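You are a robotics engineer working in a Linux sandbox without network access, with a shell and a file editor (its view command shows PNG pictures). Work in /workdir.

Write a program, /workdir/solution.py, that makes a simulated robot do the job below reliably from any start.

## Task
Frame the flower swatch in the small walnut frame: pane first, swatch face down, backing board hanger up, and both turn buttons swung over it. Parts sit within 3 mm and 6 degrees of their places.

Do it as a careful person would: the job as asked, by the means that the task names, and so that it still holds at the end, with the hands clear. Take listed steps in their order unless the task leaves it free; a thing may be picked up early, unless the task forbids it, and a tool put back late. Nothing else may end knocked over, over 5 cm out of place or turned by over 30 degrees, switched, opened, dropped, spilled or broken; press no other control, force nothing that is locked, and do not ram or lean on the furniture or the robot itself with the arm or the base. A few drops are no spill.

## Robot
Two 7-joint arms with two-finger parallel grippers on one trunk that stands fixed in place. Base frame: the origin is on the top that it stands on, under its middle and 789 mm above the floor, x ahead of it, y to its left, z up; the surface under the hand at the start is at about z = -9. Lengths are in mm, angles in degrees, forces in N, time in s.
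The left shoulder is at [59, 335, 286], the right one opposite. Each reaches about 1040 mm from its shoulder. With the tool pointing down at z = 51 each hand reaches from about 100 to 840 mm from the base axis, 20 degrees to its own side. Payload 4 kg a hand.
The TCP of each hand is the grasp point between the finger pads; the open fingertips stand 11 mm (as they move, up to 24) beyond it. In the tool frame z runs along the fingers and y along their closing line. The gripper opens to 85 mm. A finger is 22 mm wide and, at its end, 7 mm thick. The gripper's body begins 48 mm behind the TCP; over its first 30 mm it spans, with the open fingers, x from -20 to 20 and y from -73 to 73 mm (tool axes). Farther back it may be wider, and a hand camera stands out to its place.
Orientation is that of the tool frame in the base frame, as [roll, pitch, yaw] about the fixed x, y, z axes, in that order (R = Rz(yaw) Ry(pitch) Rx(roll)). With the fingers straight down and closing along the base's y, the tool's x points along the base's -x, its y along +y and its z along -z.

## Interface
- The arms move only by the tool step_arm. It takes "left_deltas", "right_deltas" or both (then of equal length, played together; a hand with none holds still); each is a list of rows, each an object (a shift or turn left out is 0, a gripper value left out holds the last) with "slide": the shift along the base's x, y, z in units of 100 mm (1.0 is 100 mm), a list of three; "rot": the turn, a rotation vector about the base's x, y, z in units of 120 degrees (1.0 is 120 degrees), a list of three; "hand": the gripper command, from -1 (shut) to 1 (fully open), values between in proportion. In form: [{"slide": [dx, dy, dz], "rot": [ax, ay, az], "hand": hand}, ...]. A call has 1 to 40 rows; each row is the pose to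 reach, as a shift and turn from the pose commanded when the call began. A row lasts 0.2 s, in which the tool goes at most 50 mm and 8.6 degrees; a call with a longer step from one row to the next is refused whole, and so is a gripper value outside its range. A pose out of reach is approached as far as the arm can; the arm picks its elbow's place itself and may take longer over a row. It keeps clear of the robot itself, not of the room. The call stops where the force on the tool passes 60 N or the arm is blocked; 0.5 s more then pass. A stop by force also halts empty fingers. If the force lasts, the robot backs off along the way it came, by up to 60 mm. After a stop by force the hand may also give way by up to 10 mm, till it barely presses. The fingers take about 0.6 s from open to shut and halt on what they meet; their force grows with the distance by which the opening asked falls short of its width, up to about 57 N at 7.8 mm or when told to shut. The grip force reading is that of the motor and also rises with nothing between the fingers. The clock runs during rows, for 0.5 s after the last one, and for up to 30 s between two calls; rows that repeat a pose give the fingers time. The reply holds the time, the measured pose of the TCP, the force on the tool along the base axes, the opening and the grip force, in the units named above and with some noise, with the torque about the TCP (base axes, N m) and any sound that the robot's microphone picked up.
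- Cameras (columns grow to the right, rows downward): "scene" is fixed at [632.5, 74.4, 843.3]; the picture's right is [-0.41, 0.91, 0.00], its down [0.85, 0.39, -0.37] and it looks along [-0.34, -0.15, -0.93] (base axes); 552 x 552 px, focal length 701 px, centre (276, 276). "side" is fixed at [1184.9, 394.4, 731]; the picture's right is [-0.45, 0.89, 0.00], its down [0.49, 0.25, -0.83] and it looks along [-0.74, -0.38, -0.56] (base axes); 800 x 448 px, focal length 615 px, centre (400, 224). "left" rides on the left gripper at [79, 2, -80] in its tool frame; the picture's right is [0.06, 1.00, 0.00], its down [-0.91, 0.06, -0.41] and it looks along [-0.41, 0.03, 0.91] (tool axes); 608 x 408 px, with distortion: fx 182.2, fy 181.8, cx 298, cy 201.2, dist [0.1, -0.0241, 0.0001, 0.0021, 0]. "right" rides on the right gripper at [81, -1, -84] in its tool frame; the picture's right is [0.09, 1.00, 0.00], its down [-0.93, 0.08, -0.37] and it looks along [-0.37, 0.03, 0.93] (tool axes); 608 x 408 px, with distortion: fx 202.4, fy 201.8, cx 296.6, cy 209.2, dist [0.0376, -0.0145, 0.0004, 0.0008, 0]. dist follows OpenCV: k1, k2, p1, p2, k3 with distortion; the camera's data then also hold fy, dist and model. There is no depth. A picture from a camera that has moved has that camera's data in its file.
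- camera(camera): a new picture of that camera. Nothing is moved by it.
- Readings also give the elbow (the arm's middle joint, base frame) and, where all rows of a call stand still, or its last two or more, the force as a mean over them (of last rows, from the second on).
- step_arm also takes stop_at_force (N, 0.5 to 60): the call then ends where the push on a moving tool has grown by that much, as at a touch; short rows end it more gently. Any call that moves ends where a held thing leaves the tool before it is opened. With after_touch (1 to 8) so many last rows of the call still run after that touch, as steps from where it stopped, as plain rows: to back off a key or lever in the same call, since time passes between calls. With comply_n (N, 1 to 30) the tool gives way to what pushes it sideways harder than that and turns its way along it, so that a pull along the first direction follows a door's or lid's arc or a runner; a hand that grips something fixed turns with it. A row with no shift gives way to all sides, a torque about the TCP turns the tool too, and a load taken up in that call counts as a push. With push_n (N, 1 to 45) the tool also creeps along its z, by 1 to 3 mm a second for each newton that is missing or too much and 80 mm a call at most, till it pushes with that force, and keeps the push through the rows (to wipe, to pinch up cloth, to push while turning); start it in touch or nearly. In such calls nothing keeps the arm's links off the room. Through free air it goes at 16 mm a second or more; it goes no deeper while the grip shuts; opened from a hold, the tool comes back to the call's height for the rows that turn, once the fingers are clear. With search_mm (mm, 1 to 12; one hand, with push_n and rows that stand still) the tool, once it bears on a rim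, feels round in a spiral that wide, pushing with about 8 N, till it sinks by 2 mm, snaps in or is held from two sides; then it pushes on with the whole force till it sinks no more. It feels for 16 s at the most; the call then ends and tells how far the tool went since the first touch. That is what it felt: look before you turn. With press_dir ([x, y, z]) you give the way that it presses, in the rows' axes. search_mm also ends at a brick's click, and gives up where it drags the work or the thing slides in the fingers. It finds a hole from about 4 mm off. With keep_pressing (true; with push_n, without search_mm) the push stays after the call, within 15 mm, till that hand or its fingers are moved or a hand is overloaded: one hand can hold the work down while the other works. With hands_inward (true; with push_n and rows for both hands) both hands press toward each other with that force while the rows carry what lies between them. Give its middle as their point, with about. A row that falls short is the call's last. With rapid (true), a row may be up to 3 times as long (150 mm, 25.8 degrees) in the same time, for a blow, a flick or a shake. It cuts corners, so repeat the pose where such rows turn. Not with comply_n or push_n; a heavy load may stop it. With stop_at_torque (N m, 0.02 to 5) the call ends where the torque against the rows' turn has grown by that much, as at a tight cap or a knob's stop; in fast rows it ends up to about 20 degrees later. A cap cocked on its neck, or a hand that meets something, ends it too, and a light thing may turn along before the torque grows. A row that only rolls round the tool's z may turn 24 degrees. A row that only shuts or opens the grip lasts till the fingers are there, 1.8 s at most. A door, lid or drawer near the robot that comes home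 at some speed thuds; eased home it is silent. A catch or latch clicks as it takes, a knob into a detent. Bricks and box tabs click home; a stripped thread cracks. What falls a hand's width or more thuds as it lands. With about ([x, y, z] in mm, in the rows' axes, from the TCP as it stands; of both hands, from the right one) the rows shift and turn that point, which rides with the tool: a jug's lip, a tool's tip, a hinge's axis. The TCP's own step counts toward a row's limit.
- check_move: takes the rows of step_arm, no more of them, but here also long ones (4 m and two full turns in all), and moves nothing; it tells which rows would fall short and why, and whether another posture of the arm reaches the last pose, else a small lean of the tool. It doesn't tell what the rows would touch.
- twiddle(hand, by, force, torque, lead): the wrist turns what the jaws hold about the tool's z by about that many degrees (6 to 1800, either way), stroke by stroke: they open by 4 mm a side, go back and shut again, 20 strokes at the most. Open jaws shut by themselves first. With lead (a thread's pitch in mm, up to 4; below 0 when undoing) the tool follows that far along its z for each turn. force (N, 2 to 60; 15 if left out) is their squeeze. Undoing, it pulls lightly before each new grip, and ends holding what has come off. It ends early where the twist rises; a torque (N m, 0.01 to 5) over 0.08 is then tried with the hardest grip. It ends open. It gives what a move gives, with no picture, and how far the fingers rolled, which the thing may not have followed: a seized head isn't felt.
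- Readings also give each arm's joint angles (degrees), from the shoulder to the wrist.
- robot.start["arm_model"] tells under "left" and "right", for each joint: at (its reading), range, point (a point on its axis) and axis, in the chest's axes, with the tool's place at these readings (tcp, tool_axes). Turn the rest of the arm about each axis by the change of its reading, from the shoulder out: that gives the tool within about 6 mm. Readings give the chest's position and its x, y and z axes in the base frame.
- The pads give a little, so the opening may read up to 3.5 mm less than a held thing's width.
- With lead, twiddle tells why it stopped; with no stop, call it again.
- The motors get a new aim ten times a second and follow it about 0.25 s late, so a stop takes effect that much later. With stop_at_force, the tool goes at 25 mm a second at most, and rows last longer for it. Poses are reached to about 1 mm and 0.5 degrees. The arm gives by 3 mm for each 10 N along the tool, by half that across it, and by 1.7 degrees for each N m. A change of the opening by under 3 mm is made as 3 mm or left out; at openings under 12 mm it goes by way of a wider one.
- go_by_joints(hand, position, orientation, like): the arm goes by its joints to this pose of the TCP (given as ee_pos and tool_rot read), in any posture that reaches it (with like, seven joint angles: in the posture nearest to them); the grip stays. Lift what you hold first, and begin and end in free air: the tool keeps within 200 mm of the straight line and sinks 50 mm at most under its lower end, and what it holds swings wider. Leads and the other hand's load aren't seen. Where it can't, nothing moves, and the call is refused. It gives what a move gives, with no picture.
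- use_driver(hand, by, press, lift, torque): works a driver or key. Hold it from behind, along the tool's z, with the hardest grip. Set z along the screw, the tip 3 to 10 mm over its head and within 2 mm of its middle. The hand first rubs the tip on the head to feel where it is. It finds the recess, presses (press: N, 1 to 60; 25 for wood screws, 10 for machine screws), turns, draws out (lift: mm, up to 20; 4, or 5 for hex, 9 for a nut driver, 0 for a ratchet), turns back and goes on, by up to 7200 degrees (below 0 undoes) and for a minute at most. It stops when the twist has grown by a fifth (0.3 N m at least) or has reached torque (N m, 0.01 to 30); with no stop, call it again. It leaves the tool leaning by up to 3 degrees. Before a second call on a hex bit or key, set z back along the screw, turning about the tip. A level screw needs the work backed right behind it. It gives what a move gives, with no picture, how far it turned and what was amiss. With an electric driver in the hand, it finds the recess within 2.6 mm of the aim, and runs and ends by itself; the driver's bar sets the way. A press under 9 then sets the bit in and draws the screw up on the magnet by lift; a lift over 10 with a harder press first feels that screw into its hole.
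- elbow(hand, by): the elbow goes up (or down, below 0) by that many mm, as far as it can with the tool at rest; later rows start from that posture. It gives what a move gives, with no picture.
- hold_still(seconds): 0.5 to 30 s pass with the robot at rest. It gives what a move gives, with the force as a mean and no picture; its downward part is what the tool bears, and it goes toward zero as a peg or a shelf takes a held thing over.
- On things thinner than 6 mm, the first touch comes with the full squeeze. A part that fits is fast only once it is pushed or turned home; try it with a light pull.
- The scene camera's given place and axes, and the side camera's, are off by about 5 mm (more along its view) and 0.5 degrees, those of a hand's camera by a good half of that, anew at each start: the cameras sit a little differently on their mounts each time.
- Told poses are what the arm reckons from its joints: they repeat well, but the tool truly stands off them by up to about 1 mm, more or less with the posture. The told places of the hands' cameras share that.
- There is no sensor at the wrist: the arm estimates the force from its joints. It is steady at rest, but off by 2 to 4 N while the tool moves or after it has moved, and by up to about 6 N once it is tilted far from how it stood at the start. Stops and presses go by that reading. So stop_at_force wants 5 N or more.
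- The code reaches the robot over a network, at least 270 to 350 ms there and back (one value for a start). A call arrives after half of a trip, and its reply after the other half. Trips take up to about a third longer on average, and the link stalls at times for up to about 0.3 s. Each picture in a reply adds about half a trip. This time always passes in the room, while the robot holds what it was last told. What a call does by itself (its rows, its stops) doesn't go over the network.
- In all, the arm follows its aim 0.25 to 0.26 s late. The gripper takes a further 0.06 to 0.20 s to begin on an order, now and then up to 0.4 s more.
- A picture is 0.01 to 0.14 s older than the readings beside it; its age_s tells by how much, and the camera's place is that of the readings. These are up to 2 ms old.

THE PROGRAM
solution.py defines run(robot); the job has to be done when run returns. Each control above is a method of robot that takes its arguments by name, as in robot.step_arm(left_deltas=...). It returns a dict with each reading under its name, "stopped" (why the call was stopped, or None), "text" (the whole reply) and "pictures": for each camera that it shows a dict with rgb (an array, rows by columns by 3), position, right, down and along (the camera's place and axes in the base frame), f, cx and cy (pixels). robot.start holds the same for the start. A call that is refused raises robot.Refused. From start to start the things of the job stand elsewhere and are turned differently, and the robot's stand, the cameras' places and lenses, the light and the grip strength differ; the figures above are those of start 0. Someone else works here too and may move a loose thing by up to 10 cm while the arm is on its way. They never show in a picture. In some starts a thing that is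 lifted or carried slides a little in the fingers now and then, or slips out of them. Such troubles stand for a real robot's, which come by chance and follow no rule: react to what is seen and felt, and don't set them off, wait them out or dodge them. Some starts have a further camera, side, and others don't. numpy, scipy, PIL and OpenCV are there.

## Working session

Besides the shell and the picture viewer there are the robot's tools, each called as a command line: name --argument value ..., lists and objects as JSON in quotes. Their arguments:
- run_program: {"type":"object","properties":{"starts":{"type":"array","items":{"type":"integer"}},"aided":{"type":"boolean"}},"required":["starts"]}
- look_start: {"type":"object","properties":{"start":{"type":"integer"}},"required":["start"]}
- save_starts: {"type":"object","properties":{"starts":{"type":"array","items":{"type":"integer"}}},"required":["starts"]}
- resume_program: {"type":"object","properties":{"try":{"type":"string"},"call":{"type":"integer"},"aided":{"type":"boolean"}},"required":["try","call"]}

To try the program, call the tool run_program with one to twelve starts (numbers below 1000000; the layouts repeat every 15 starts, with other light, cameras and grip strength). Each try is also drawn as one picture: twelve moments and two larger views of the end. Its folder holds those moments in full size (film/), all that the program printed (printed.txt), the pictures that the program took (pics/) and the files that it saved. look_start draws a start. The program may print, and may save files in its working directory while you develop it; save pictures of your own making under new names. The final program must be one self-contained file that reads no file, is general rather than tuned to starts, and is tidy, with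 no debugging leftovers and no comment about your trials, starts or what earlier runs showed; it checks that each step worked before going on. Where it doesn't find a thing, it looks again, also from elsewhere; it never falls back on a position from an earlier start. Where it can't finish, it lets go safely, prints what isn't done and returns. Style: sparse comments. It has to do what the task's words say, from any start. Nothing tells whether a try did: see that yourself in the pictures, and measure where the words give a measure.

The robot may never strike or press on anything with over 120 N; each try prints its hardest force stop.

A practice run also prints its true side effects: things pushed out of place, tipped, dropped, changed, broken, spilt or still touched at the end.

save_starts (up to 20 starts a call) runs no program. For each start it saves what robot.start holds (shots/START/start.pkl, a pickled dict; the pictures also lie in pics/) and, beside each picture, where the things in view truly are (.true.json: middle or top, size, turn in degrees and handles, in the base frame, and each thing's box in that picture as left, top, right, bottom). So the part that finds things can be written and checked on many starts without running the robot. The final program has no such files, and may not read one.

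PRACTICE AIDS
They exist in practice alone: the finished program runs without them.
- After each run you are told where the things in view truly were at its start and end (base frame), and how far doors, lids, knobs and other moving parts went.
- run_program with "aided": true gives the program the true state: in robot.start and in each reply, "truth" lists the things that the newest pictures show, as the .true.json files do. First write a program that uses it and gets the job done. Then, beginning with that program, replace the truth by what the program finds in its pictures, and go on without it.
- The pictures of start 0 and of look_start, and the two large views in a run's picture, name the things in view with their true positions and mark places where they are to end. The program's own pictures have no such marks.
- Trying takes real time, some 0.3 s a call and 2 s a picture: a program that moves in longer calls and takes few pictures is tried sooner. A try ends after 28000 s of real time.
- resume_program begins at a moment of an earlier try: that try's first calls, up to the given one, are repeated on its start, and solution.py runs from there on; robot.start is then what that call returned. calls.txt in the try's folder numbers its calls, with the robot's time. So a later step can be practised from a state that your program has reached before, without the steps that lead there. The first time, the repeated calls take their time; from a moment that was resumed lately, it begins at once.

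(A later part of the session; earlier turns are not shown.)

```bash
cd /workdir && sed -n 960,1402p solution.py
```

```text
        squeeze = self.sheet_squeeze if name == "swatch" else 6
        tips = np.vstack([patch((22, 11), tip_reach(width), (7, 3), (0, side * (width / 2 + 7.2))) for side in (-1, 1)])
        for lean in (0, -12, 12, -25, 25):
            choices = []
            for offset in range(-20, 21, 2):
                pose = tips_at(X * offset, 0, lean, width)
                room = self.headroom(apply(part @ pose, tips), name)
                depth = min(room - 1.5, 6.5)
                if depth > 1:
                    cost = abs(lean) / 10 + abs(offset) / 6 + (6.5 - depth) * 0.8
                    choices.append(Grip(cost, shift(-Z * depth) @ pose, width, 9, squeeze, False))
                elif room > -2.5 and abs(lean) > 20:
                    cost = 9 + abs(offset - 10 * np.sign(lean)) / 4
                    choices.append(Grip(cost, pose, width, 7, min(squeeze, 4), True))
            for grip in sorted(choices, key=lambda choice: choice.cost)[:1]:
                grips += [grip, grip._replace(pose=grip.pose @ HALF_TURN)]
        return grips

    def take(self, name, grips, places):
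        """Lifts a part so that it can go to one of the (cost, pose) places; gives the arm, grip and place."""
        part = self.known[name].pose
        arm, (grip, place) = self.choose(
            [(grip.cost + cost, [part @ grip.pose, place @ way @ grip.pose], (grip, place @ way))
             for grip in grips for cost, place in places for way in (np.eye(4), HALF_TURN)], f"take the {name}")
        T, up = part @ grip.pose, part[:3, 2]
        self.approach(arm, name, shift(up * 25) @ T, grip.width + grip.play)
        arm.move(shift(up * (6 if grip.on_floor else 12)) @ T, 10)
        if grip.on_floor:
            arm.touch(shift(-up * 7) @ T)
            T = shift(up * (0.3 + (tip_reach(grip.width) - tip_reach(arm.opening)) * -grip.pose[2, 2])) @ arm.aim
            arm.settle(T, 0.25)
        else:
            self.lower(arm, T)
        shut = grip.width - grip.squeeze
        arm.grip(max(grip.width + 2, shut + 3.2))
        arm.grip(shut, shut)
        if not grip.width - 2.5 < arm.opening < grip.width + 1.8:
            raise Trouble(f"the fingers did not close on the {name}")
        self.hold = T, arm.opening
        self.load = apply(inv(grip.pose), patch(SHEET * self.scale, 0, (2, 2)))
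        arm.move(shift(Z * 12) @ T, 6)
        return arm, grip, place

    def release(self, arm, opening):
        arm.grip(opening)
        self.hold, self.load = None, self.load[:0]
        arm.move(shift(Z * 30) @ arm.aim, 15)
        self.working = None

    def set_down(self, name, grips, places):
        arm, grip, place = self.take(name, grips, places)
        self.go(arm, shift(Z * 22) @ place @ grip.pose, step=25)
        held = inv(self.in_hand(arm, name, grip.pose, self.cameras[arm].view())) @ arm.pose
        arm.touch(shift(Z * (1 if name == "swatch" else -3)) @ place @ held)
        self.release(arm, grip.width + grip.play)
        self.known[name] = self.known[name]._replace(pose=place)

    def in_hand(self, arm, name, held, view):
        found = fit(SHAPES[name], arm.pose @ inv(held), self.scale, [view], [2.5, 2.5, 2.5, 3, 3, 2, 0])
        if found.support < 0.65:
            raise Trouble(f"the {name} does not sit in the hand as it was taken")
        return found.pose

    def frame_in(self, view, blockers):
        """Measures the frame past the thing in the hand, wherever it has got to."""
        before = self.known["frame"].pose
        found = fit(SHAPES["frame"], before, self.scale, [view], [2, 2, 0.6, 0, 0, 1.5, 0], blockers)
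        ranked = [(2 * rating("frame", found, [view], blockers), found)]
        ranked += [pair for pair in self.candidates("frame", [view], pos(before), 140, blockers=blockers)
                   if gap(pair[1].pose, before)[0] > 4]
        score, found = max(ranked, key=lambda pair: pair[0])
        if score < 0.25:
            raise Trouble("the frame is no longer in sight")
        return turned_like(found, before)

    def drop_in(self, name, grips):
        """Brings a part level over the pocket, lines it up by sight, and lets it in."""
        arm, grip, place = self.take(name, grips, [(0, self.seat(name))])
        way, held = inv(self.seat(name)) @ place, grip.pose

        def glance():
            view = self.cameras[arm].view()
            part = self.in_hand(arm, name, held, view)
            return inv(part) @ arm.pose, self.frame_in(view, [box(part, *block(SHEET * self.scale + 3, 0, 3))])

        for _ in range(5):
            # From over the rim, the camera sees none of the frame's outer walls.
            frame, eye = self.known["frame"].pose, apply(way @ held, EYE) * [1, 1, 0]
            inside = np.append(FRAME - RIM, 0) * self.scale / 2
            hover = frame @ shift(eye.clip(-inside, inside) - eye + Z * 30) @ way @ held
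            self.go(arm, hover if self.reach(arm, [hover]) else frame @ shift(Z * 30) @ way @ held, step=25)
            held, self.known["frame"] = glance()
            if gap(frame, self.known["frame"].pose)[0] > 4:
                continue
            frame = self.known["frame"].pose
            arm.move(shift(Z * 24) @ frame @ way @ held, 15)
            for _ in range(3):
                fingers = apply(held, patch((22, grip.width), tip_reach(grip.width), (2, 2)))[:, 2].min()
                arm.settle(shift(Z * max(2, 1.3 - fingers)) @ frame @ way @ held)
                before, (held, found) = held, glance()
                if gap(held, before)[0] < 0.8 and gap(held, before)[1] < 2:
                    break
            if gap(frame, found.pose)[0] < 4:
                break
        else:
            raise Trouble(f"the {name} could not be lined up with the pocket")
        if name == "board":
            arm.touch(shift(-Z * 12) @ arm.aim)
        self.release(arm, grip.width + grip.play)
        self.known[name] = self.known[name]._replace(pose=self.seat(name))

    def nudge(self, name):
        """Pushes the side of a part that lies on the rim toward the pocket."""
        frame = self.known["frame"].pose
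        part = inv(frame) @ self.known[name].pose
        part = part @ HALF_TURN if part[0, 0] < 0 else part
        pushes = []
        for k, out in enumerate(SIDES):
            half = SHEET[k % 2] * self.scale / 2
            # A button takes up one half of each short side.
            for offset in (-28, 0, 28) if k % 2 else (-15,):
                edge = apply(part, out * half + np.cross(Z, out) * offset)
                pushes.append((edge @ out - half + min(edge[2], 0) / 2 - abs(offset) / 30, k, offset, edge @ out, half))
        _, k, offset, start, end = max(pushes)
        out = apply(turn(Z * 90 * k), X) @ frame[:3, :3].T
        start = max(start, end + 1.5) + 3
        swings = [np.zeros(3)] + [axis * lean for axis in (X, -X, -Y) for lean in (15, 28)]
        poses = [frame @ turn(Z * 90 * k) @ pusher([start, offset, 0], heading, swing)
                 for heading in (0, 180) for swing in swings]
        arm, T = self.choose([((180 - tilt_of(T)) / 8, [T], T) for T in poses], f"nudge the {name}")
        self.working, self.pair = arm, None
        arm.grip(0)
        self.go(arm, shift(Z * 15) @ T)
        if not arm.touch(shift(-Z * 5) @ T) or gap(arm.aim, T)[0] > 4:
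            raise Trouble("the frame's rim was not where it was seen")
        T = shift(Z * 0.6) @ arm.aim
        arm.settle(T)
        arm.move(shift(out * (end + 0.2 - start)) @ arm.aim, 2, free=False)
        arm.move(shift(out * 4) @ arm.aim)
        self.release(arm, 0)

    # The buttons

    def fin_pose(self, end, angle, heading, lean):
        return (button_pose(self.known["frame"].pose, self.scale, end, angle)
                @ tips_at([14 * self.scale, 0, 4.5], heading, lean, 3))

    def lead_fin(self, options, purpose, bear_down):
        """Pinches a button's fin and leads it through the poses of one of the (cost, poses) options."""
        arm, poses = self.choose([(cost, poses[::len(poses) // 2], poses) for cost, poses in options], purpose)
        self.approach(arm, "frame", shift(Z * 22) @ poses[0], 14)
        arm.move(shift(Z * 12) @ poses[0], 8)
        self.lower(arm, poses[0])
        arm.grip(0, 0)
        if not 1.2 < arm.opening < 5.5:
            raise Trouble("the fingers did not close on the button")
        poses = [shift(-Z * bear_down) @ T for T in poses]
        arm.move(poses[0], free=False)
        arm.follow(poses, free=False)
        self.release(arm, 14)

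    def swing_button(self, end, goal):
        """Bearing down keeps the frame from turning along; in a tight spot the swing takes two strokes."""
        start = self.buttons[end]
        count = 2 * int(abs(goal - start) / 12) + 3
        self.lead_fin([(abs(lean) / 5 + 12 * (1 - share),
                        [self.fin_pose(end, start + (goal - start) * t, heading, lean) for t in np.linspace(0, share, count)])
                       for share in (1, 0.5) for heading in (0, 180) for lean in LEANS], "swing a button", 1.5)

    def draw_frame_clear(self):
        """Draws the frame a little way by its far button if it is too near the robot to work on; tells if so."""
        frame = self.known["frame"].pose
        pivots = np.array([pos(button_pose(frame, self.scale, end, 0)) for end in (0, 1)])
        distances = norm(pivots[:, None, :2] - self.feet)
        near, foot = np.unravel_index(distances.argmin(), distances.shape)
        if distances.min() > 136:
            return False
        way = np.append(unit(pos(frame)[:2] - self.feet[foot]), 0) * min(146 - distances.min(), 40)
        self.lead_fin([(abs(lean) / 5, [shift(way * t) @ self.fin_pose(1 - near, self.buttons[1 - near], heading, lean)
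                                        for t in np.linspace(0, 1, 11)])
                       for heading in (0, 180) for lean in LEANS], "draw the frame clear", 0.3)
        return True

    # Turning the swatch over

    def rib_places(self):
        """Places for a sheet across the ribs."""
        return [self.known["rest"].pose @ shift(X * x) @ turn(Z * 90) for x in (-70, -35, 0, 35, 70)]

    def scoops(self):
        """Ways to slide one finger under a long edge of the swatch."""
        sheet = self.known["swatch"].pose
        for sign in (-1, 1):
            ahead = unit(sheet[:3, 1] * [sign, sign, 0])
            edges = [apply(sheet, [x, -sign * self.width / 2, 0]) for x in np.arange(-21, 22, 1.5)]
            under = patch((22, 26), 0, (3, 8)) @ turn(Z * bearing(ahead))[:3, :3].T
            rooms = [self.headroom(edge + under, "swatch") for edge in edges]
            best = np.argmax(np.minimum(rooms, 10) - np.abs(np.linspace(-1, 1, len(rooms))))
            if rooms[best] < 8 or abs(sheet[2, 0]) > 0.25:
                continue
            for slope, side in itertools.product(SLOPES, (-1, 1)):
                depth = min(7.5, rooms[best] + 0.8 - 7 * cosine(slope))
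                offset = (pos(sheet) - edges[best]) @ np.cross(Z, ahead) * side
                yield Scoop(edges[best], ahead, slope, depth, side, offset, None, 0, None)

    def scoop_options(self):
        """Each scoop with each place to stand the swatch on and each way to bring it to the pocket."""
        options = []
        for scoop, stand in itertools.product(self.scoops(), self.rib_places()):
            T = scoop_pose(scoop, scoop.edge + scoop.ahead * 12, 14)
            stand = stand if stand[:3, 0] @ T[:3, 0] > 0 else stand @ HALF_TURN
            cost = ((scoop.slope - SLOPES[0]) / 3 + abs(scoop.offset) / 8 + norm(pos(stand) - scoop.edge) / 100
                    + (gap(stand, self.known["rest"].pose)[0] / 70) ** 2)
            for lean, way in itertools.product(LEANS, (np.eye(4), HALF_TURN)):
                held = face_grip(self.width - PINCH_DEPTH, lean)
                pocket = self.seat("swatch") @ way
                poses = [T, stand @ face_grip(self.width, 0, scoop.offset), stand @ held]
                poses += [pocket @ turn(X * tilt * scoop.side) @ held for tilt in (0, 14 if self.flowers else -14)]
                options.append((cost + abs(lean) / 8, poses, scoop._replace(stand=stand, lean=lean, way=way)))
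        return options

    def scoop_up(self, arm, scoop):
        """Pinches the swatch by its faces and stands it on the ribs to grip it deeper."""
        width, thick = self.width, THICKNESS["swatch"]
        opening = max(14, (scoop.depth + 5.5) / cosine(scoop.slope))

        def tip(forward, up):
            return scoop.edge + scoop.ahead * forward + Z * up

        self.approach(arm, "swatch", scoop_pose(scoop, tip(-4, 16), opening), opening)
        run = cosine(scoop.slope) / sine(scoop.slope)
        way = [scoop_pose(scoop, tip(*step), opening)
               for step in ((-3.5, -2.5), (2.5 * run + 1, -2.5), (scoop.depth * run + 2.5, -scoop.depth))]
        arm.move(way[0], 6)
        arm.follow(arm.line(way[0], way[1], 2.5) + arm.line(way[1], way[2], 2), free=False)
        # The near edge swings up about the far one while the fingers shut.
        angles, openings = [0, 4, 10, *np.arange(18, scoop.slope, 7)], [opening, opening * 0.62]
        openings += [0] * (len(angles) - 2)
        arm.follow([scoop_pose(scoop, tip(scoop.depth * run + 2.5 + width * (1 - cosine(angle)),
                                          width * sine(angle) - scoop.depth), max(jaws, thick))
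                    for angle, jaws in zip(angles, openings)], openings)
        self.pinched(arm, face_grip(width - 7, 0, scoop.offset))
        self.hold = arm.aim, arm.opening
        self.go(arm, scoop.stand @ face_grip(width - 4.5, 0, scoop.offset), step=12, heights=[20])
        arm.grip(13)
        arm.move(scoop.stand @ face_grip(width - PINCH_DEPTH, scoop.lean), 5)
        arm.grip(0, 0)

    def pinched(self, arm, held):
        if not 1.2 < arm.opening < 5:
            raise Trouble("the swatch is not between the fingers")
        self.load = apply(inv(held), patch((SHEET[0], 0), 0, (2, 1)))

    def lay_in(self, arm, scoop):
        """Stands the swatch against one long wall of the pocket and lets it down on its face along a finger."""
        wall, width = POCKET[1] * self.scale / 2, self.width
        held, front = face_grip(width - PINCH_DEPTH, scoop.lean), scoop.side if self.flowers else -scoop.side

        def base(across, height, tilt=0):
            return self.known["frame"].pose @ scoop.way @ shift([0, front * across, height]) @ turn(X * front * tilt)

        def pad_at(across, height=1.1, tilt=0):
            return base(across, height, tilt) @ tips_at(Y * front * 25, 0, scoop.lean, 50)

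        # Askew, the lower edge has room to spare on its way into the pocket.
        askew = turn(Z * 20) @ held
        for _ in range(3):
            self.pinched(arm, held)
            self.go(arm, base(0, 20) @ askew, step=25)
            sheet = box(arm.pose @ inv(held), [-width, -3, -3], [width, 3, width + 10])
            before, self.known["frame"] = self.known["frame"], self.frame_in(self.cameras[arm].view(), [sheet])
            if gap(before.pose, self.known["frame"].pose)[0] < 4:
                break
        arm.move(base(0, -2.5) @ askew, 6)
        arm.move(base(wall - 2, -3, 14) @ held, 4, free=False)
        arm.grip(14)
        self.hold = None
        self.known["swatch"] = self.known["swatch"]._replace(pose=self.seat("swatch"))
        arm.move(base(wall - 2, -3, 14) @ shift(-Z * 13) @ held, 5)
        arm.grip(26, 38, 50)
        stops = [arm.aim, pad_at(-0.5 * wall, 3, 5), pad_at(-wall - 3), pad_at(1.3 - wall), pad_at(-wall - 3)]
        arm.follow([T for a, b in zip(stops, stops[1:]) for T in arm.line(a, b, 3) + [b]])
        self.release(arm, 50)

    def fetch_swatch(self):
        self.flowers = shows_flowers(self.known["swatch"], self.pair)
        if not self.flowers:
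            self.look_at(self.known["swatch"].pose, slants=[35])
            self.flowers = shows_flowers(self.known["swatch"], self.pair)
        if self.flowers and "rest" not in self.known:
            self.find("rest")
        options = self.scoop_options() if "rest" in self.known else []
        if options:
            arm, scoop = self.choose(options, "get under the swatch")
            self.scoop_up(arm, scoop)
            self.lay_in(arm, scoop)
            return
        # With no room under it, the swatch is lifted by its edges, barely touching them.
        grips = self.edge_grips("swatch")
        self.sheet_squeeze = min(self.sheet_squeeze + 0.3, 1.2)
        if self.flowers:
            self.set_down("swatch", grips, [(0, place) for place in self.rib_places()[1:-1]])
        else:
            self.drop_in("swatch", grips)

    # The steps; each acts once, or tells that it is done

    def refresh_rest(self, sheet):
        """Measures the rest in the views of a sheet; a sheet that lies level on it tells its height."""
        height, blockers = self.table + REST[2], self.solids(PARTS)
        if abs(pos(sheet)[2] - height) < 3.5 and tilt_of(sheet) < 3:
            height = pos(sheet)[2]

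        def guesses():
            if "rest" in self.known:
                yield self.known.pop("rest")
            yield from (found for _, found in self.candidates("rest", self.pair, self.focus, 200)[:2])

        for guess in guesses():
            level = shift(Z * (height - pos(guess.pose)[2])) @ guess.pose
            fits = [fit(SHAPES["rest"], level @ shift(Y * y), 1, self.pair, [3, 3, 0, 0, 0, 3, 2.5], blockers)
                    for y in range(-18, 19, 9)]
            found = max(fits, key=lambda one: one.support * (abs(one.scale - 1) < 0.12)
                        * resemblance("rest", one, self.pair, blockers) ** 0.15)
            if rating("rest", found, self.pair, blockers) > 0.2:
                self.known["rest"] = found
                return

    def free_places(self):
        """Places for the board on the bare top, within the span of what is known to stand on it."""
        board = self.known["board"].pose
        hull = ConvexHull(self.feet + [pos(thing.pose)[:2] for thing in self.known.values()]).equations
        grid = level_grid([*pos(self.known["frame"].pose)[:2], self.table], 400)
        free = ndimage.binary_closing(bare_table(self.scene, grid), np.ones((2, 2)))
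        free &= (cKDTree(self.feet).query(grid[..., :2])[0] > 80) & (cKDTree(self.tall[:, :2]).query(grid[..., :2])[0] > 40)
        for to_box, low, high in self.solids(set(self.known) - {"board"}):
            local = apply(to_box, grid)[..., :2]
            free &= np.any((local < low[:2] - 12) | (local > high[:2] + 12), -1)
        room = ndimage.distance_transform_edt(free) * CELL
        costs = np.maximum(66 - room, 0) / 2 + norm(grid - pos(board)) / 100
        costs[(grid[..., :2] @ hull[:, :2].T + hull[:, 2]).max(-1) > -10] = np.inf
        places = []
        for _ in range(4):
            best = np.unravel_index(costs.argmin(), costs.shape)
            places += [(costs[best], flat_pose(grid[best], yaw_of(board) + yaw)) for yaw in (-45, 0, 45)]
            costs[norm(grid - grid[best]) < 50] = np.inf
        return places

    def get_bearings(self):
        self.survey(["board", "swatch", "pane", "frame", "rest"])
        self.map_tall_things()
        self.find("frame")
        return True

    def board_in_the_way(self, name):
        if name not in self.known and not self.board_moved:
            return True
        if "board" not in self.known:
            return False
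        points = np.vstack([apply(thing.pose, SHAPES[other].points * thing.scale)
                            for other, thing in self.known.items() if other in ("frame", "rest", name)])
        local = apply(inv(self.known["board"].pose), points)[:, :2]
        return np.all(np.abs(local) < SHEET * self.scale / 2 + 9, 1).any()

    def insert(self, name):
        if name != "board" and self.board_in_the_way(name):
            self.find("board")
            self.set_down("board", self.hanger_grips(), self.free_places())
            self.board_moved = True
            self.survey(["board", *PARTS[PARTS.index(name):2], "frame", "rest"])
            return False
        self.find("frame")
        if self.draw_frame_clear():
            return False
        part = inv(self.seat(name)) @ self.find(name)
        off, skew = norm(pos(part)[:2]), abs(wrap(yaw_of(part), 180))
        highest_edge = apply(part, SIDES * np.append(SHEET, 0) / 2)[:, 2].max()
        if off < 3 and skew < 5 and highest_edge < 1 - 0.63 * SEAT[name]:
            if name == "swatch" and shows_flowers(self.known[name], self.pair):
                raise Trouble("the swatch lies face up in the frame")
            return True
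        if max(self.buttons) > 14:
            self.swing_button(int(np.argmax(self.buttons)), -4)
        elif off < 14 and skew < 20 and pos(part)[2] < 4 - SEAT[name] and name != "board":
            self.nudge(name)
        elif name == "board":
            self.drop_in(name, self.hanger_grips())
        else:
            self.refresh_rest(self.known[name].pose)
            if name == "pane":
                self.drop_in(name, self.edge_grips(name))
            else:
                self.fetch_swatch()
        return False

    def shut_buttons(self):
        self.find("frame")
        short = np.abs(np.subtract(self.buttons, 90))
        if short.max() < 12:
            return True
        if not self.draw_frame_clear():
            self.swing_button(int(short.argmax()), 90)
        return False

    def back_off(self):
        """Takes what is still held back to where it was lifted, lets go and rises."""
        arm, self.pair = self.working, None
        if arm is None:
            return
        with contextlib.suppress(Trouble):
            if self.hold and abs(arm.opening - self.hold[1]) < 1.2:
                self.go(arm, shift(Z * 22) @ self.hold[0], step=25)
                arm.touch(shift(Z) @ self.hold[0])
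        for _ in range(2):
            with contextlib.suppress(Trouble):
                return self.release(arm, arm.opening + 12)

    def achieve(self, step, *details):
        self.setbacks = 0
        for attempt in range(TRIES):
            try:
                if step(*details):
                    return True
                self.setbacks += attempt > 1
            except Trouble as trouble:
                print(f"Trying again: {trouble}")
                self.setbacks += 1
                self.back_off()
        return False

    def run(self):
        steps = [("finding the frame", self.get_bearings)]
        steps += [(f"seating the {name}", self.insert, name) for name in PARTS]
        steps += [("swinging both buttons over the board", self.shut_buttons)]
        for k, (_, *step) in enumerate(steps):
            if not self.achieve(*step):
                print("Not done: " + ", ".join(what for what, *_ in steps[k:]))
                return
        print("The swatch is framed.")


def run(robot):
    Job(robot).run()
```

run_program --starts '[105,106,107,108,109,110,111,112,113,114]'

```text
start 105: the program ran to its end; ended at 360 s after 191 calls; force stops 0; side effects: none; picture: runs/017_start105/film.png
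truly, at the start (base frame, mm): small walnut frame middle [413.0, 30.0, -2.0], turned -134.0 degrees; acrylic pane middle [581.0, -33.0, 7.0], turned -33.0 degrees; flower swatch middle [440.0, -157.0, 8.0], turned 131.0 degrees; backing board middle [582.0, -38.0, 15.0], turned 75.0 degrees; pen pot middle [278.0, -240.0, 40.0], turned 163.0 degrees; ribbed rest middle [508.0, -98.0, -1.0], turned 41.0 degrees; right turn button middle [384.0, -14.0, 9.0], turned to 0.0 degrees (shut 90.0, open 0.0); left turn button middle [443.0, 75.0, 9.0], turned to 0.0 degrees (shut 90.0, open 0.0); small canvas middle [277.0, 166.0, 0.0], turned 48.0 degrees; teal dotted cotton middle [277.0, 167.0, -9.0], its own corners [[287.0, -27.0, -9.0], [469.0, 173.0, -9.0], [269.0, 357.0, -9.0], [87.0, 157.0, -8.0]], 100% lying open
truly, at the end (base frame, mm): small walnut frame middle [412.0, 30.0, -2.0], turned -133.0 degrees; acrylic pane middle [412.0, 31.0, -4.0], turned 48.0 degrees; flower swatch middle [411.0, 30.0, -2.0], turned -132.0 degrees; backing board middle [411.0, 30.0, 7.0], turned 48.0 degrees; right turn button middle [383.0, -2.0, 9.0], turned to 88.9 degrees (shut 90.0, open 0.0); left turn button middle [440.0, 61.0, 9.0], turned to 89.3 degrees (shut 90.0, open 0.0); ribbed rest middle [508.0, -99.0, -1.0], turned 40.0 degrees; small canvas middle [277.0, 166.0, 0.0], turned 48.0 degrees; teal dotted cotton middle [277.0, 167.0, -9.0], its own corners [[287.0, -27.0, -9.0], [469.0, 173.0, -9.0], [269.0, 357.0, -9.0], [87.0, 157.0, -8.0]], 100% lying open; pen pot middle [278.0, -240.0, 40.0], turned 163.0 degrees
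truly, parts that move: right turn button turns from 90 (shut) to 0 (open) degrees: 0 at the start, 0 to 88.9 on the way, 88.9 at the end; left turn button turns from 90 (shut) to 0 (open) degrees: 0 at the start, 0 to 89.3 on the way, 89.3 at the end
The swatch is framed.

start 106: the program ran to its end; ended at 292 s after 162 calls; force stops 0; side effects: none; picture: runs/017_start106/film.png
truly, at the start (base frame, mm): small walnut frame middle [399.0, -21.0, 1.0], turned -127.0 degrees; acrylic pane middle [553.0, -7.0, 11.0], turned -25.0 degrees; flower swatch middle [456.0, -144.0, 12.0], turned 146.0 degrees; backing board middle [346.0, 70.0, 2.0], turned 46.0 degrees; right turn button middle [375.0, -70.0, 13.0], turned to 0.0 degrees (shut 90.0, open 0.0); pen pot middle [285.0, -263.0, 44.0], turned -125.0 degrees; ribbed rest middle [502.0, -76.0, 2.0], turned 56.0 degrees; left turn button middle [423.0, 28.0, 13.0], turned to 0.0 degrees (shut 90.0, open 0.0); small canvas middle [259.0, 178.0, 3.0], turned 52.0 degrees; teal dotted cotton middle [259.0, 179.0, -5.0], its own corners [[283.0, -14.0, -5.0], [449.0, 199.0, -5.0], [237.0, 368.0, -5.0], [70.0, 155.0, -5.0]], 100% lying open
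truly, at the end (base frame, mm): small walnut frame middle [398.0, -20.0, 1.0], turned -126.0 degrees; acrylic pane middle [399.0, -21.0, 0.0], turned 54.0 degrees; flower swatch middle [399.0, -20.0, 2.0], turned -126.0 degrees; backing board middle [399.0, -20.0, 11.0], turned 54.0 degrees; right turn button middle [373.0, -56.0, 13.0], turned to 89.1 degrees (shut 90.0, open 0.0); left turn button middle [424.0, 15.0, 13.0], turned to 90.5 degrees (shut 90.0, open 0.0); ribbed rest middle [501.0, -77.0, 2.0], turned 56.0 degrees; pen pot middle [285.0, -263.0, 44.0], turned -125.0 degrees; small canvas middle [259.0, 178.0, 3.0], turned 52.0 degrees; teal dotted cotton middle [259.0, 179.0, -5.0], its own corners [[283.0, -14.0, -5.0], [449.0, 199.0, -5.0], [237.0, 368.0, -5.0], [70.0, 155.0, -4.0]], 100% lying open
truly, parts that move: right turn button turns from 90 (shut) to 0 (open) degrees: 0 at the start, 0 to 89.1 on the way, 89.1 at the end; left turn button turns from 90 (shut) to 0 (open) degrees: 0 at the start, 0 to 90.5 on the way, 90.5 at the end
The swatch is framed.

start 107: the program ran to its end; ended at 338 s after 176 calls; force stops 0; side effects: none; picture: runs/017_start107/film.png
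truly, at the start (base frame, mm): small walnut frame middle [385.0, -15.0, 7.0], turned 39.0 degrees; acrylic pane middle [494.0, -95.0, 18.0], turned -48.0 degrees; flower swatch middle [341.0, -183.0, 19.0], turned 120.0 degrees; backing board middle [358.0, -21.0, 22.0], turned -19.0 degrees; right turn button middle [421.0, 27.0, 19.0], turned to 0.0 degrees (shut 90.0, open 0.0); ribbed rest middle [419.0, -137.0, 9.0], turned 30.0 degrees; left turn button middle [350.0, -57.0, 19.0], turned to 0.0 degrees (shut 90.0, open 0.0); small canvas middle [202.0, 159.0, 8.0], turned 34.0 degrees; teal dotted cotton middle [203.0, 160.0, 0.0], its own corners [[165.0, -31.0, 0.0], [390.0, 120.0, 0.0], [240.0, 346.0, 0.0], [15.0, 195.0, 1.0]], 100% lying open
truly, at the end (base frame, mm): small walnut frame middle [383.0, -10.0, 7.0], turned 37.0 degrees; acrylic pane middle [383.0, -10.0, 5.0], turned -143.0 degrees; flower swatch middle [383.0, -9.0, 8.0], turned -143.0 degrees; backing board middle [383.0, -11.0, 16.0], turned 37.0 degrees; right turn button middle [418.0, 16.0, 19.0], turned to 92.9 degrees (shut 90.0, open 0.0); left turn button middle [348.0, -36.0, 19.0], turned to 89.2 degrees (shut 90.0, open 0.0); ribbed rest middle [419.0, -137.0, 9.0], turned 30.0 degrees; small canvas middle [202.0, 159.0, 8.0], turned 34.0 degrees; teal dotted cotton middle [203.0, 160.0, 0.0], its own corners [[165.0, -31.0, 0.0], [390.0, 120.0, 0.0], [240.0, 346.0, 0.0], [15.0, 195.0, 1.0]], 100% lying open; sponge middle [196.0, 437.0, 16.0]
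truly, parts that move: right turn button turns from 90 (shut) to 0 (open) degrees: 0 at the start, 0 to 92.9 on the way, 92.9 at the end; left turn button turns from 90 (shut) to 0 (open) degrees: 0 at the start, 0 to 89.3 on the way, 89.2 at the end
The swatch is framed.

start 108: the program ran to its end; ended at 361 s after 187 calls; force stops 0; side effects: none; picture: runs/017_start108/film.png
truly, at the start (base frame, mm): small walnut frame middle [286.0, -49.0, 5.0], turned 63.0 degrees; acrylic pane middle [529.0, -28.0, 14.0], turned 127.0 degrees; flower swatch middle [377.0, -141.0, 15.0], turned 127.0 degrees; backing board middle [491.0, 19.0, 16.0], turned 37.0 degrees; right turn button middle [301.0, 4.0, 17.0], turned to 0.0 degrees (shut 90.0, open 0.0); small canvas middle [215.0, 178.0, 6.0], turned 46.0 degrees; teal dotted cotton middle [215.0, 178.0, -2.0], its own corners [[218.0, -16.0, -2.0], [406.0, 179.0, -2.0], [212.0, 368.0, -2.0], [24.0, 174.0, -1.0]], 100% lying open; ribbed rest middle [452.0, -84.0, 6.0], turned 37.0 degrees; left turn button middle [271.0, -103.0, 17.0], turned to 0.0 degrees (shut 90.0, open 0.0); pen pot middle [230.0, -286.0, 47.0], turned -75.0 degrees
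truly, at the end (base frame, mm): small walnut frame middle [287.0, -50.0, 5.0], turned 64.0 degrees; acrylic pane middle [287.0, -50.0, 3.0], turned -116.0 degrees; flower swatch middle [288.0, -50.0, 6.0], turned 64.0 degrees; backing board middle [287.0, -51.0, 14.0], turned 64.0 degrees; left turn button middle [268.0, -90.0, 17.0], turned to 89.4 degrees (shut 90.0, open 0.0); right turn button middle [307.0, -11.0, 17.0], turned to 90.0 degrees (shut 90.0, open 0.0); pen pot middle [230.0, -286.0, 47.0], turned -75.0 degrees; ribbed rest middle [452.0, -84.0, 6.0], turned 37.0 degrees; small canvas middle [215.0, 178.0, 6.0], turned 46.0 degrees; teal dotted cotton middle [215.0, 178.0, -2.0], its own corners [[218.0, -16.0, -2.0], [406.0, 179.0, -2.0], [212.0, 368.0, -2.0], [24.0, 174.0, -1.0]], 100% lying open
truly, parts that move: right turn button turns from 90 (shut) to 0 (open) degrees: 0 at the start, 0 to 90 on the way, 90 at the end; left turn button turns from 90 (shut) to 0 (open) degrees: 0 at the start, 0 to 89.4 on the way, 89.4 at the end
The swatch is framed.

start 109: the program ran to its end; ended at 348 s after 188 calls; force stops 0; side effects: none; picture: runs/017_start109/film.png
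truly, at the start (base frame, mm): small walnut frame middle [357.0, -182.0, 3.0], turned 18.0 degrees; acrylic pane middle [378.0, -309.0, 15.0], turned 103.0 degrees; flower swatch middle [213.0, -302.0, 15.0], turned 88.0 degrees; backing board middle [378.0, -226.0, 18.0], turned 85.0 degrees; right turn button middle [401.0, -157.0, 14.0], turned to 0.0 degrees (shut 90.0, open 0.0); left turn button middle [312.0, -206.0, 14.0], turned to 0.0 degrees (shut 90.0, open 0.0); small canvas middle [262.0, 22.0, 5.0], turned 14.0 degrees; teal dotted cotton middle [263.0, 23.0, -3.0], its own corners [[162.0, -143.0, -3.0], [425.0, -80.0, -3.0], [363.0, 185.0, -3.0], [100.0, 121.0, -3.0]], 100% lying open; ribbed rest middle [297.0, -305.0, 5.0], turned -2.0 degrees; sponge middle [342.0, 243.0, 13.0]
truly, at the end (base frame, mm): small walnut frame middle [359.0, -185.0, 3.0], turned 24.0 degrees; acrylic pane middle [359.0, -185.0, 1.0], turned -156.0 degrees; flower swatch middle [358.0, -185.0, 4.0], turned 25.0 degrees; backing board middle [358.0, -185.0, 12.0], turned -155.0 degrees; left turn button middle [322.0, -202.0, 14.0], turned to 86.2 degrees (shut 90.0, open 0.0); right turn button middle [396.0, -168.0, 14.0], turned to 87.9 degrees (shut 90.0, open 0.0); ribbed rest middle [297.0, -305.0, 5.0], turned -2.0 degrees; small canvas middle [262.0, 22.0, 5.0], turned 14.0 degrees; teal dotted cotton middle [263.0, 23.0, -3.0], its own corners [[162.0, -143.0, -3.0], [425.0, -80.0, -3.0], [363.0, 185.0, -3.0], [100.0, 121.0, -3.0]], 100% lying open
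truly, parts that move: right turn button turns from 90 (shut) to 0 (open) degrees: 0 at the start, 0 to 87.9 on the way, 87.9 at the end; left turn button turns from 90 (shut) to 0 (open) degrees: 0 at the start, 0 to 86.2 on the way, 86.2 at the end
The swatch is framed.

start 110: the program ran to its end; ended at 364 s after 186 calls; force stops 0; side effects: none; picture: runs/017_start110/film.png
truly, at the start (base frame, mm): small walnut frame middle [359.0, -95.0, 6.0], turned 39.0 degrees; acrylic pane middle [496.0, -143.0, 15.0], turned 132.0 degrees; flower swatch middle [346.0, -237.0, 15.0], turned 122.0 degrees; backing board middle [420.0, -222.0, 22.0], turned -150.0 degrees; right turn button middle [394.0, -52.0, 18.0], turned to 0.0 degrees (shut 90.0, open 0.0); small canvas middle [255.0, 106.0, 8.0], turned 37.0 degrees; teal dotted cotton middle [255.0, 107.0, -1.0], its own corners [[228.0, -85.0, -1.0], [444.0, 77.0, -1.0], [282.0, 295.0, -1.0], [66.0, 133.0, 0.0]], 100% lying open; left turn button middle [323.0, -137.0, 18.0], turned to 0.0 degrees (shut 90.0, open 0.0); pen pot middle [248.0, -332.0, 48.0], turned 59.0 degrees; ribbed rest middle [424.0, -189.0, 6.0], turned 32.0 degrees
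truly, at the end (base frame, mm): small walnut frame middle [359.0, -92.0, 6.0], turned 40.0 degrees; acrylic pane middle [359.0, -92.0, 4.0], turned 40.0 degrees; flower swatch middle [359.0, -92.0, 7.0], turned -140.0 degrees; backing board middle [360.0, -92.0, 15.0], turned -140.0 degrees; left turn button middle [326.0, -120.0, 18.0], turned to 89.5 degrees (shut 90.0, open 0.0); right turn button middle [392.0, -64.0, 18.0], turned to 89.3 degrees (shut 90.0, open 0.0); ribbed rest middle [418.0, -193.0, 6.0], turned 32.0 degrees; pen pot middle [248.0, -332.0, 48.0], turned 59.0 degrees; small canvas middle [255.0, 106.0, 8.0], turned 37.0 degrees; teal dotted cotton middle [255.0, 107.0, -1.0], its own corners [[228.0, -85.0, -1.0], [444.0, 77.0, -1.0], [282.0, 295.0, -1.0], [66.0, 133.0, 0.0]], 100% lying open
truly, parts that move: right turn button turns from 90 (shut) to 0 (open) degrees: 0 at the start, 0 to 89.3 on the way, 89.3 at the end; left turn button turns from 90 (shut) to 0 (open) degrees: 0 at the start, 0 to 89.6 on the way, 89.5 at the end
The swatch is framed.

start 111: the program ran to its end; ended at 333 s after 163 calls; force stops 0; side effects: none; picture: runs/017_start111/film.png
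truly, at the start (base frame, mm): small walnut frame middle [372.0, -105.0, 5.0], turned 29.0 degrees; acrylic pane middle [457.0, -243.0, 17.0], turned 102.0 degrees; flower swatch middle [272.0, -273.0, 17.0], turned 100.0 degrees; backing board middle [200.0, -326.0, 6.0], turned 106.0 degrees; right turn button middle [416.0, -68.0, 18.0], turned to 0.0 degrees (shut 90.0, open 0.0); left turn button middle [329.0, -142.0, 18.0], turned to 0.0 degrees (shut 90.0, open 0.0); ribbed rest middle [362.0, -257.0, 7.0], turned 10.0 degrees; small canvas middle [245.0, 78.0, 7.0], turned 19.0 degrees; teal dotted cotton middle [246.0, 78.0, -1.0], its own corners [[159.0, -95.0, -1.0], [415.0, -10.0, -1.0], [331.0, 248.0, -1.0], [75.0, 163.0, -1.0]], 100% lying open
truly, at the end (base frame, mm): small walnut frame middle [374.0, -107.0, 5.0], turned 31.0 degrees; acrylic pane middle [373.0, -107.0, 4.0], turned 31.0 degrees; flower swatch middle [373.0, -108.0, 6.0], turned 31.0 degrees; backing board middle [374.0, -107.0, 15.0], turned 31.0 degrees; left turn button middle [335.0, -130.0, 18.0], turned to 89.0 degrees (shut 90.0, open 0.0); right turn button middle [413.0, -84.0, 18.0], turned to 89.2 degrees (shut 90.0, open 0.0); ribbed rest middle [361.0, -257.0, 7.0], turned 10.0 degrees; small canvas middle [245.0, 78.0, 7.0], turned 19.0 degrees; teal dotted cotton middle [246.0, 78.0, -1.0], its own corners [[159.0, -95.0, -1.0], [415.0, -10.0, -1.0], [331.0, 248.0, -1.0], [75.0, 163.0, -1.0]], 100% lying open
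truly, parts that move: right turn button turns from 90 (shut) to 0 (open) degrees: 0 at the start, 0 to 89.2 on the way, 89.2 at the end; left turn button turns from 90 (shut) to 0 (open) degrees: 0 at the start, 0 to 89 on the way, 89 at the end
The swatch is framed.

start 112: the program ran to its end; ended at 346 s after 187 calls; force stops 0; side effects: none; picture: runs/017_start112/film.png
truly, at the start (base frame, mm): small walnut frame middle [424.0, 17.0, 3.0], turned -105.0 degrees; acrylic pane middle [602.0, 111.0, 12.0], turned -28.0 degrees; flower swatch middle [525.0, -36.0, 13.0], turned 153.0 degrees; backing board middle [554.0, 125.0, 18.0], turned 139.0 degrees; right turn button middle [420.0, -36.0, 14.0], turned to 0.0 degrees (shut 90.0, open 0.0); left turn button middle [428.0, 70.0, 14.0], turned to 0.0 degrees (shut 90.0, open 0.0); small canvas middle [251.0, 196.0, 5.0], turned 61.0 degrees; ribbed rest middle [562.0, 37.0, 4.0], turned 63.0 degrees; teal dotted cotton middle [251.0, 197.0, -3.0], its own corners [[304.0, 10.0, -3.0], [436.0, 245.0, -3.0], [201.0, 380.0, -3.0], [68.0, 144.0, -3.0]], 100% lying open
truly, at the end (base frame, mm): small walnut frame middle [424.0, 17.0, 3.0], turned -105.0 degrees; acrylic pane middle [423.0, 18.0, 1.0], turned -104.0 degrees; flower swatch middle [424.0, 17.0, 4.0], turned 75.0 degrees; backing board middle [424.0, 17.0, 12.0], turned 76.0 degrees; right turn button middle [413.0, -23.0, 14.0], turned to 89.8 degrees (shut 90.0, open 0.0); left turn button middle [435.0, 58.0, 14.0], turned to 89.8 degrees (shut 90.0, open 0.0); ribbed rest middle [562.0, 36.0, 4.0], turned 63.0 degrees; small canvas middle [251.0, 196.0, 5.0], turned 61.0 degrees; teal dotted cotton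 middle [251.0, 197.0, -3.0], its own corners [[304.0, 10.0, -3.0], [436.0, 245.0, -3.0], [201.0, 380.0, -3.0], [68.0, 144.0, -3.0]], 100% lying open
truly, parts that move: right turn button turns from 90 (shut) to 0 (open) degrees: 0 at the start, 0 to 89.8 on the way, 89.8 at the end; left turn button turns from 90 (shut) to 0 (open) degrees: 0 at the start, 0 to 89.8 on the way, 89.8 at the end
The swatch is framed.

start 113: the program ran to its end; ended at 388 s after 222 calls; force stops 0; side effects: none; picture: runs/017_start113/film.png
truly, at the start (base frame, mm): small walnut frame middle [365.0, 25.0, 6.0], turned 36.0 degrees; acrylic pane middle [561.0, -2.0, 18.0], turned -58.0 degrees; flower swatch middle [416.0, -90.0, 18.0], turned 122.0 degrees; backing board middle [295.0, 14.0, 19.0], turned -92.0 degrees; right turn button middle [402.0, 64.0, 17.0], turned to 0.0 degrees (shut 90.0, open 0.0); small canvas middle [246.0, 189.0, 8.0], turned 42.0 degrees; ribbed rest middle [486.0, -46.0, 8.0], turned 32.0 degrees; pen pot middle [280.0, -212.0, 48.0], turned 171.0 degrees; teal dotted cotton middle [246.0, 190.0, 0.0], its own corners [[236.0, -4.0, 0.0], [437.0, 178.0, 0.0], [256.0, 380.0, 0.0], [56.0, 199.0, 0.0]], 100% lying open; left turn button middle [329.0, -14.0, 17.0], turned to 0.0 degrees (shut 90.0, open 0.0); sponge middle [144.0, 429.0, 15.0]
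truly, at the end (base frame, mm): small walnut frame middle [364.0, 27.0, 6.0], turned 38.0 degrees; acrylic pane middle [364.0, 27.0, 4.0], turned -143.0 degrees; flower swatch middle [364.0, 28.0, 7.0], turned -142.0 degrees; backing board middle [364.0, 27.0, 15.0], turned -143.0 degrees; left turn button middle [331.0, 1.0, 17.0], turned to 89.1 degrees (shut 90.0, open 0.0); right turn button middle [398.0, 53.0, 17.0], turned to 89.7 degrees (shut 90.0, open 0.0); ribbed rest middle [488.0, -45.0, 8.0], turned 32.0 degrees; pen pot middle [280.0, -212.0, 48.0], turned 171.0 degrees; small canvas middle [246.0, 189.0, 8.0], turned 42.0 degrees; teal dotted cotton middle [246.0, 190.0, 0.0], its own corners [[236.0, -4.0, 0.0], [437.0, 178.0, 0.0], [256.0, 380.0, 0.0], [56.0, 199.0, 0.0]], 100% lying open
truly, parts that move: right turn button turns from 90 (shut) to 0 (open) degrees: 0 at the start, 0 to 89.7 on the way, 89.7 at the end; left turn button turns from 90 (shut) to 0 (open) degrees: 0 at the start, 0 to 89.1 on the way, 89.1 at the end
The swatch is framed.

start 114: the program ran to its end; ended at 375 s after 185 calls; force stops 0; side effects: none; picture: runs/017_start114/film.png
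truly, at the start (base frame, mm): small walnut frame middle [250.0, -216.0, 1.0], turned 10.0 degrees; acrylic pane middle [459.0, -295.0, 12.0], turned -67.0 degrees; flower swatch middle [284.0, -325.0, 12.0], turned 100.0 degrees; backing board middle [199.0, -377.0, 1.0], turned -96.0 degrees; glue bottle middle [439.0, -120.0, 82.0], turned 114.0 degrees; right turn button middle [302.0, -196.0, 13.0], turned to 0.0 degrees (shut 90.0, open 0.0); small canvas middle [277.0, 17.0, 3.0], turned 14.0 degrees; teal dotted cotton middle [277.0, 17.0, -6.0], its own corners [[177.0, -149.0, -6.0], [440.0, -84.0, -6.0], [376.0, 180.0, -6.0], [114.0, 114.0, -5.0]], 100% lying open; ribbed rest middle [373.0, -309.0, 2.0], turned 10.0 degrees; left turn button middle [198.0, -235.0, 13.0], turned to 0.0 degrees (shut 90.0, open 0.0); sponge middle [305.0, 234.0, 10.0]
truly, at the end (base frame, mm): small walnut frame middle [251.0, -216.0, 1.0], turned 10.0 degrees; acrylic pane middle [252.0, -215.0, -1.0], turned 10.0 degrees; flower swatch middle [251.0, -215.0, 2.0], turned -170.0 degrees; backing board middle [252.0, -216.0, 11.0], turned 10.0 degrees; left turn button middle [207.0, -224.0, 13.0], turned to 89.0 degrees (shut 90.0, open 0.0); right turn button middle [294.0, -208.0, 13.0], turned to 89.6 degrees (shut 90.0, open 0.0); ribbed rest middle [373.0, -309.0, 2.0], turned 10.0 degrees; glue bottle middle [439.0, -120.0, 82.0], turned 114.0 degrees; small canvas middle [277.0, 17.0, 3.0], turned 14.0 degrees; teal dotted cotton middle [277.0, 17.0, -6.0], its own corners [[177.0, -149.0, -6.0], [440.0, -84.0, -6.0], [376.0, 180.0, -6.0], [114.0, 114.0, -5.0]], 100% lying open
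truly, parts that move: right turn button turns from 90 (shut) to 0 (open) degrees: 0 at the start, 0 to 89.6 on the way, 89.6 at the end; left turn button turns from 90 (shut) to 0 (open) degrees: 0 at the start, 0 to 89.2 on the way, 89 at the end
The swatch is framed.
```

```bash
cd /workdir && cp solution.py dev/final_v1.py && ls runs/017_start105 runs/017_start105/pics runs/017_start105/film | head -120; sed -n 1,30p runs/017_start105/calls.txt; cat dev/mont.py; for d in runs/017_*; do echo $d; cat $d/printed.txt; done
```

```text
runs/017_start105:
calls.txt
film
film.png
pics
printed.txt
solution.py

runs/017_start105/film:
00_0s.png
01_21s.png
02_37s.png
03_68s.png
04_95s.png
05_112s.png
06_140s.png
07_165s.png
08_206s.png
09_261s.png
10_306s.png
11_360s.png

runs/017_start105/pics:
000_left.json
000_left.png
000_right.json
000_right.png
000_scene.json
000_scene.png
000_side.json
000_side.png
005_scene.json
005_scene.png
009_right.json
009_right.png
011_right.json
011_right.png
014_right.json
014_right.png
016_right.json
016_right.png
019_right.json
019_right.png
021_right.json
021_right.png
024_right.json
024_right.png
026_right.json
026_right.png
030_right.json
030_right.png
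033_right.json
033_right.png
036_right.json
036_right.png
039_right.json
039_right.png
044_right.json
044_right.png
053_right.json
053_right.png
060_scene.json
060_scene.png
065_right.json
065_right.png
067_right.json
067_right.png
071_right.json
071_right.png
074_right.json
074_right.png
079_right.json
079_right.png
089_right.json
089_right.png
097_right.json
097_right.png
104_right.json
104_right.png
111_right.json
111_right.png
113_right.json
113_right.png
117_right.json
117_right.png
119_right.json
119_right.png
125_left.json
125_left.png
136_left.json
136_left.png
150_left.json
150_left.png
152_left.json
152_left.png
156_left.json
156_left.png
158_left.json
158_left.png
162_left.json
162_left.png
171_left.json
171_left.png
175_left.json
175_left.png
180_left.json
180_left.png
188_left.json
188_left.png
190_left.json
190_left.png
194_left.json
194_left.png
207_left.json
207_left.png
209_left.json
209_left.png
213_left.json
213_left.png
225_left.json
1 5.5 s step_arm
2 11.2 s step_arm
3 11.6 s camera
4 16.2 s check_move
5 20.6 s step_arm
6 20.9 s camera
7 23.3 s step_arm
8 23.6 s camera
9 26.0 s step_arm
10 26.3 s camera
11 28.7 s step_arm
12 29.1 s camera
13 31.5 s step_arm
14 31.8 s camera
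15 34.3 s step_arm
16 34.6 s camera
17 37.0 s step_arm
18 37.3 s camera
19 39.7 s step_arm
20 40.1 s camera
21 47.8 s check_move
22 51.3 s step_arm
23 51.7 s camera
24 54.3 s step_arm
25 54.6 s camera
26 55.5 s check_move
27 58.4 s step_arm
28 58.6 s camera
29 61.3 s step_arm
30 61.6 s camera
import sys,pickle,numpy as np,cv2
L=pickle.load(open(sys.argv[1]+'/log.pkl','rb'))
idx=eval(sys.argv[2]); nc=int(sys.argv[3]) if len(sys.argv)>3 else 3
ims=[]
for i in idx:
    im=np.ascontiguousarray(L[i]['pic']['rgb'][...,::-1]); 
    if im.shape[:2]!=(408,608):
        s=min(408/im.shape[0],608/im.shape[1]); t=cv2.resize(im,None,fx=s,fy=s); im=np.zeros((408,608,3),np.uint8); im[:t.shape[0],:t.shape[1]]=t
    cv2.putText(im,f"{i} {L[i]['cam']} {L[i]['tag']}",(5,15),0,.5,(0,255,255),1); ims.append(im)
while len(ims)%nc: ims.append(ims[0]*0)
cv2.imwrite('/tmp/m.png',np.vstack([np.hstack(ims[k:k+nc]) for k in range(0,len(ims),nc)]))
runs/017_start105
The swatch is framed.
runs/017_start106
The swatch is framed.
runs/017_start107
The swatch is framed.
runs/017_start108
The swatch is framed.
runs/017_start109
The swatch is framed.
runs/017_start110
The swatch is framed.
runs/017_start111
The swatch is framed.
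runs/017_start112
The swatch is framed.
runs/017_start113
The swatch is framed.
runs/017_start114
The swatch is framed.
```

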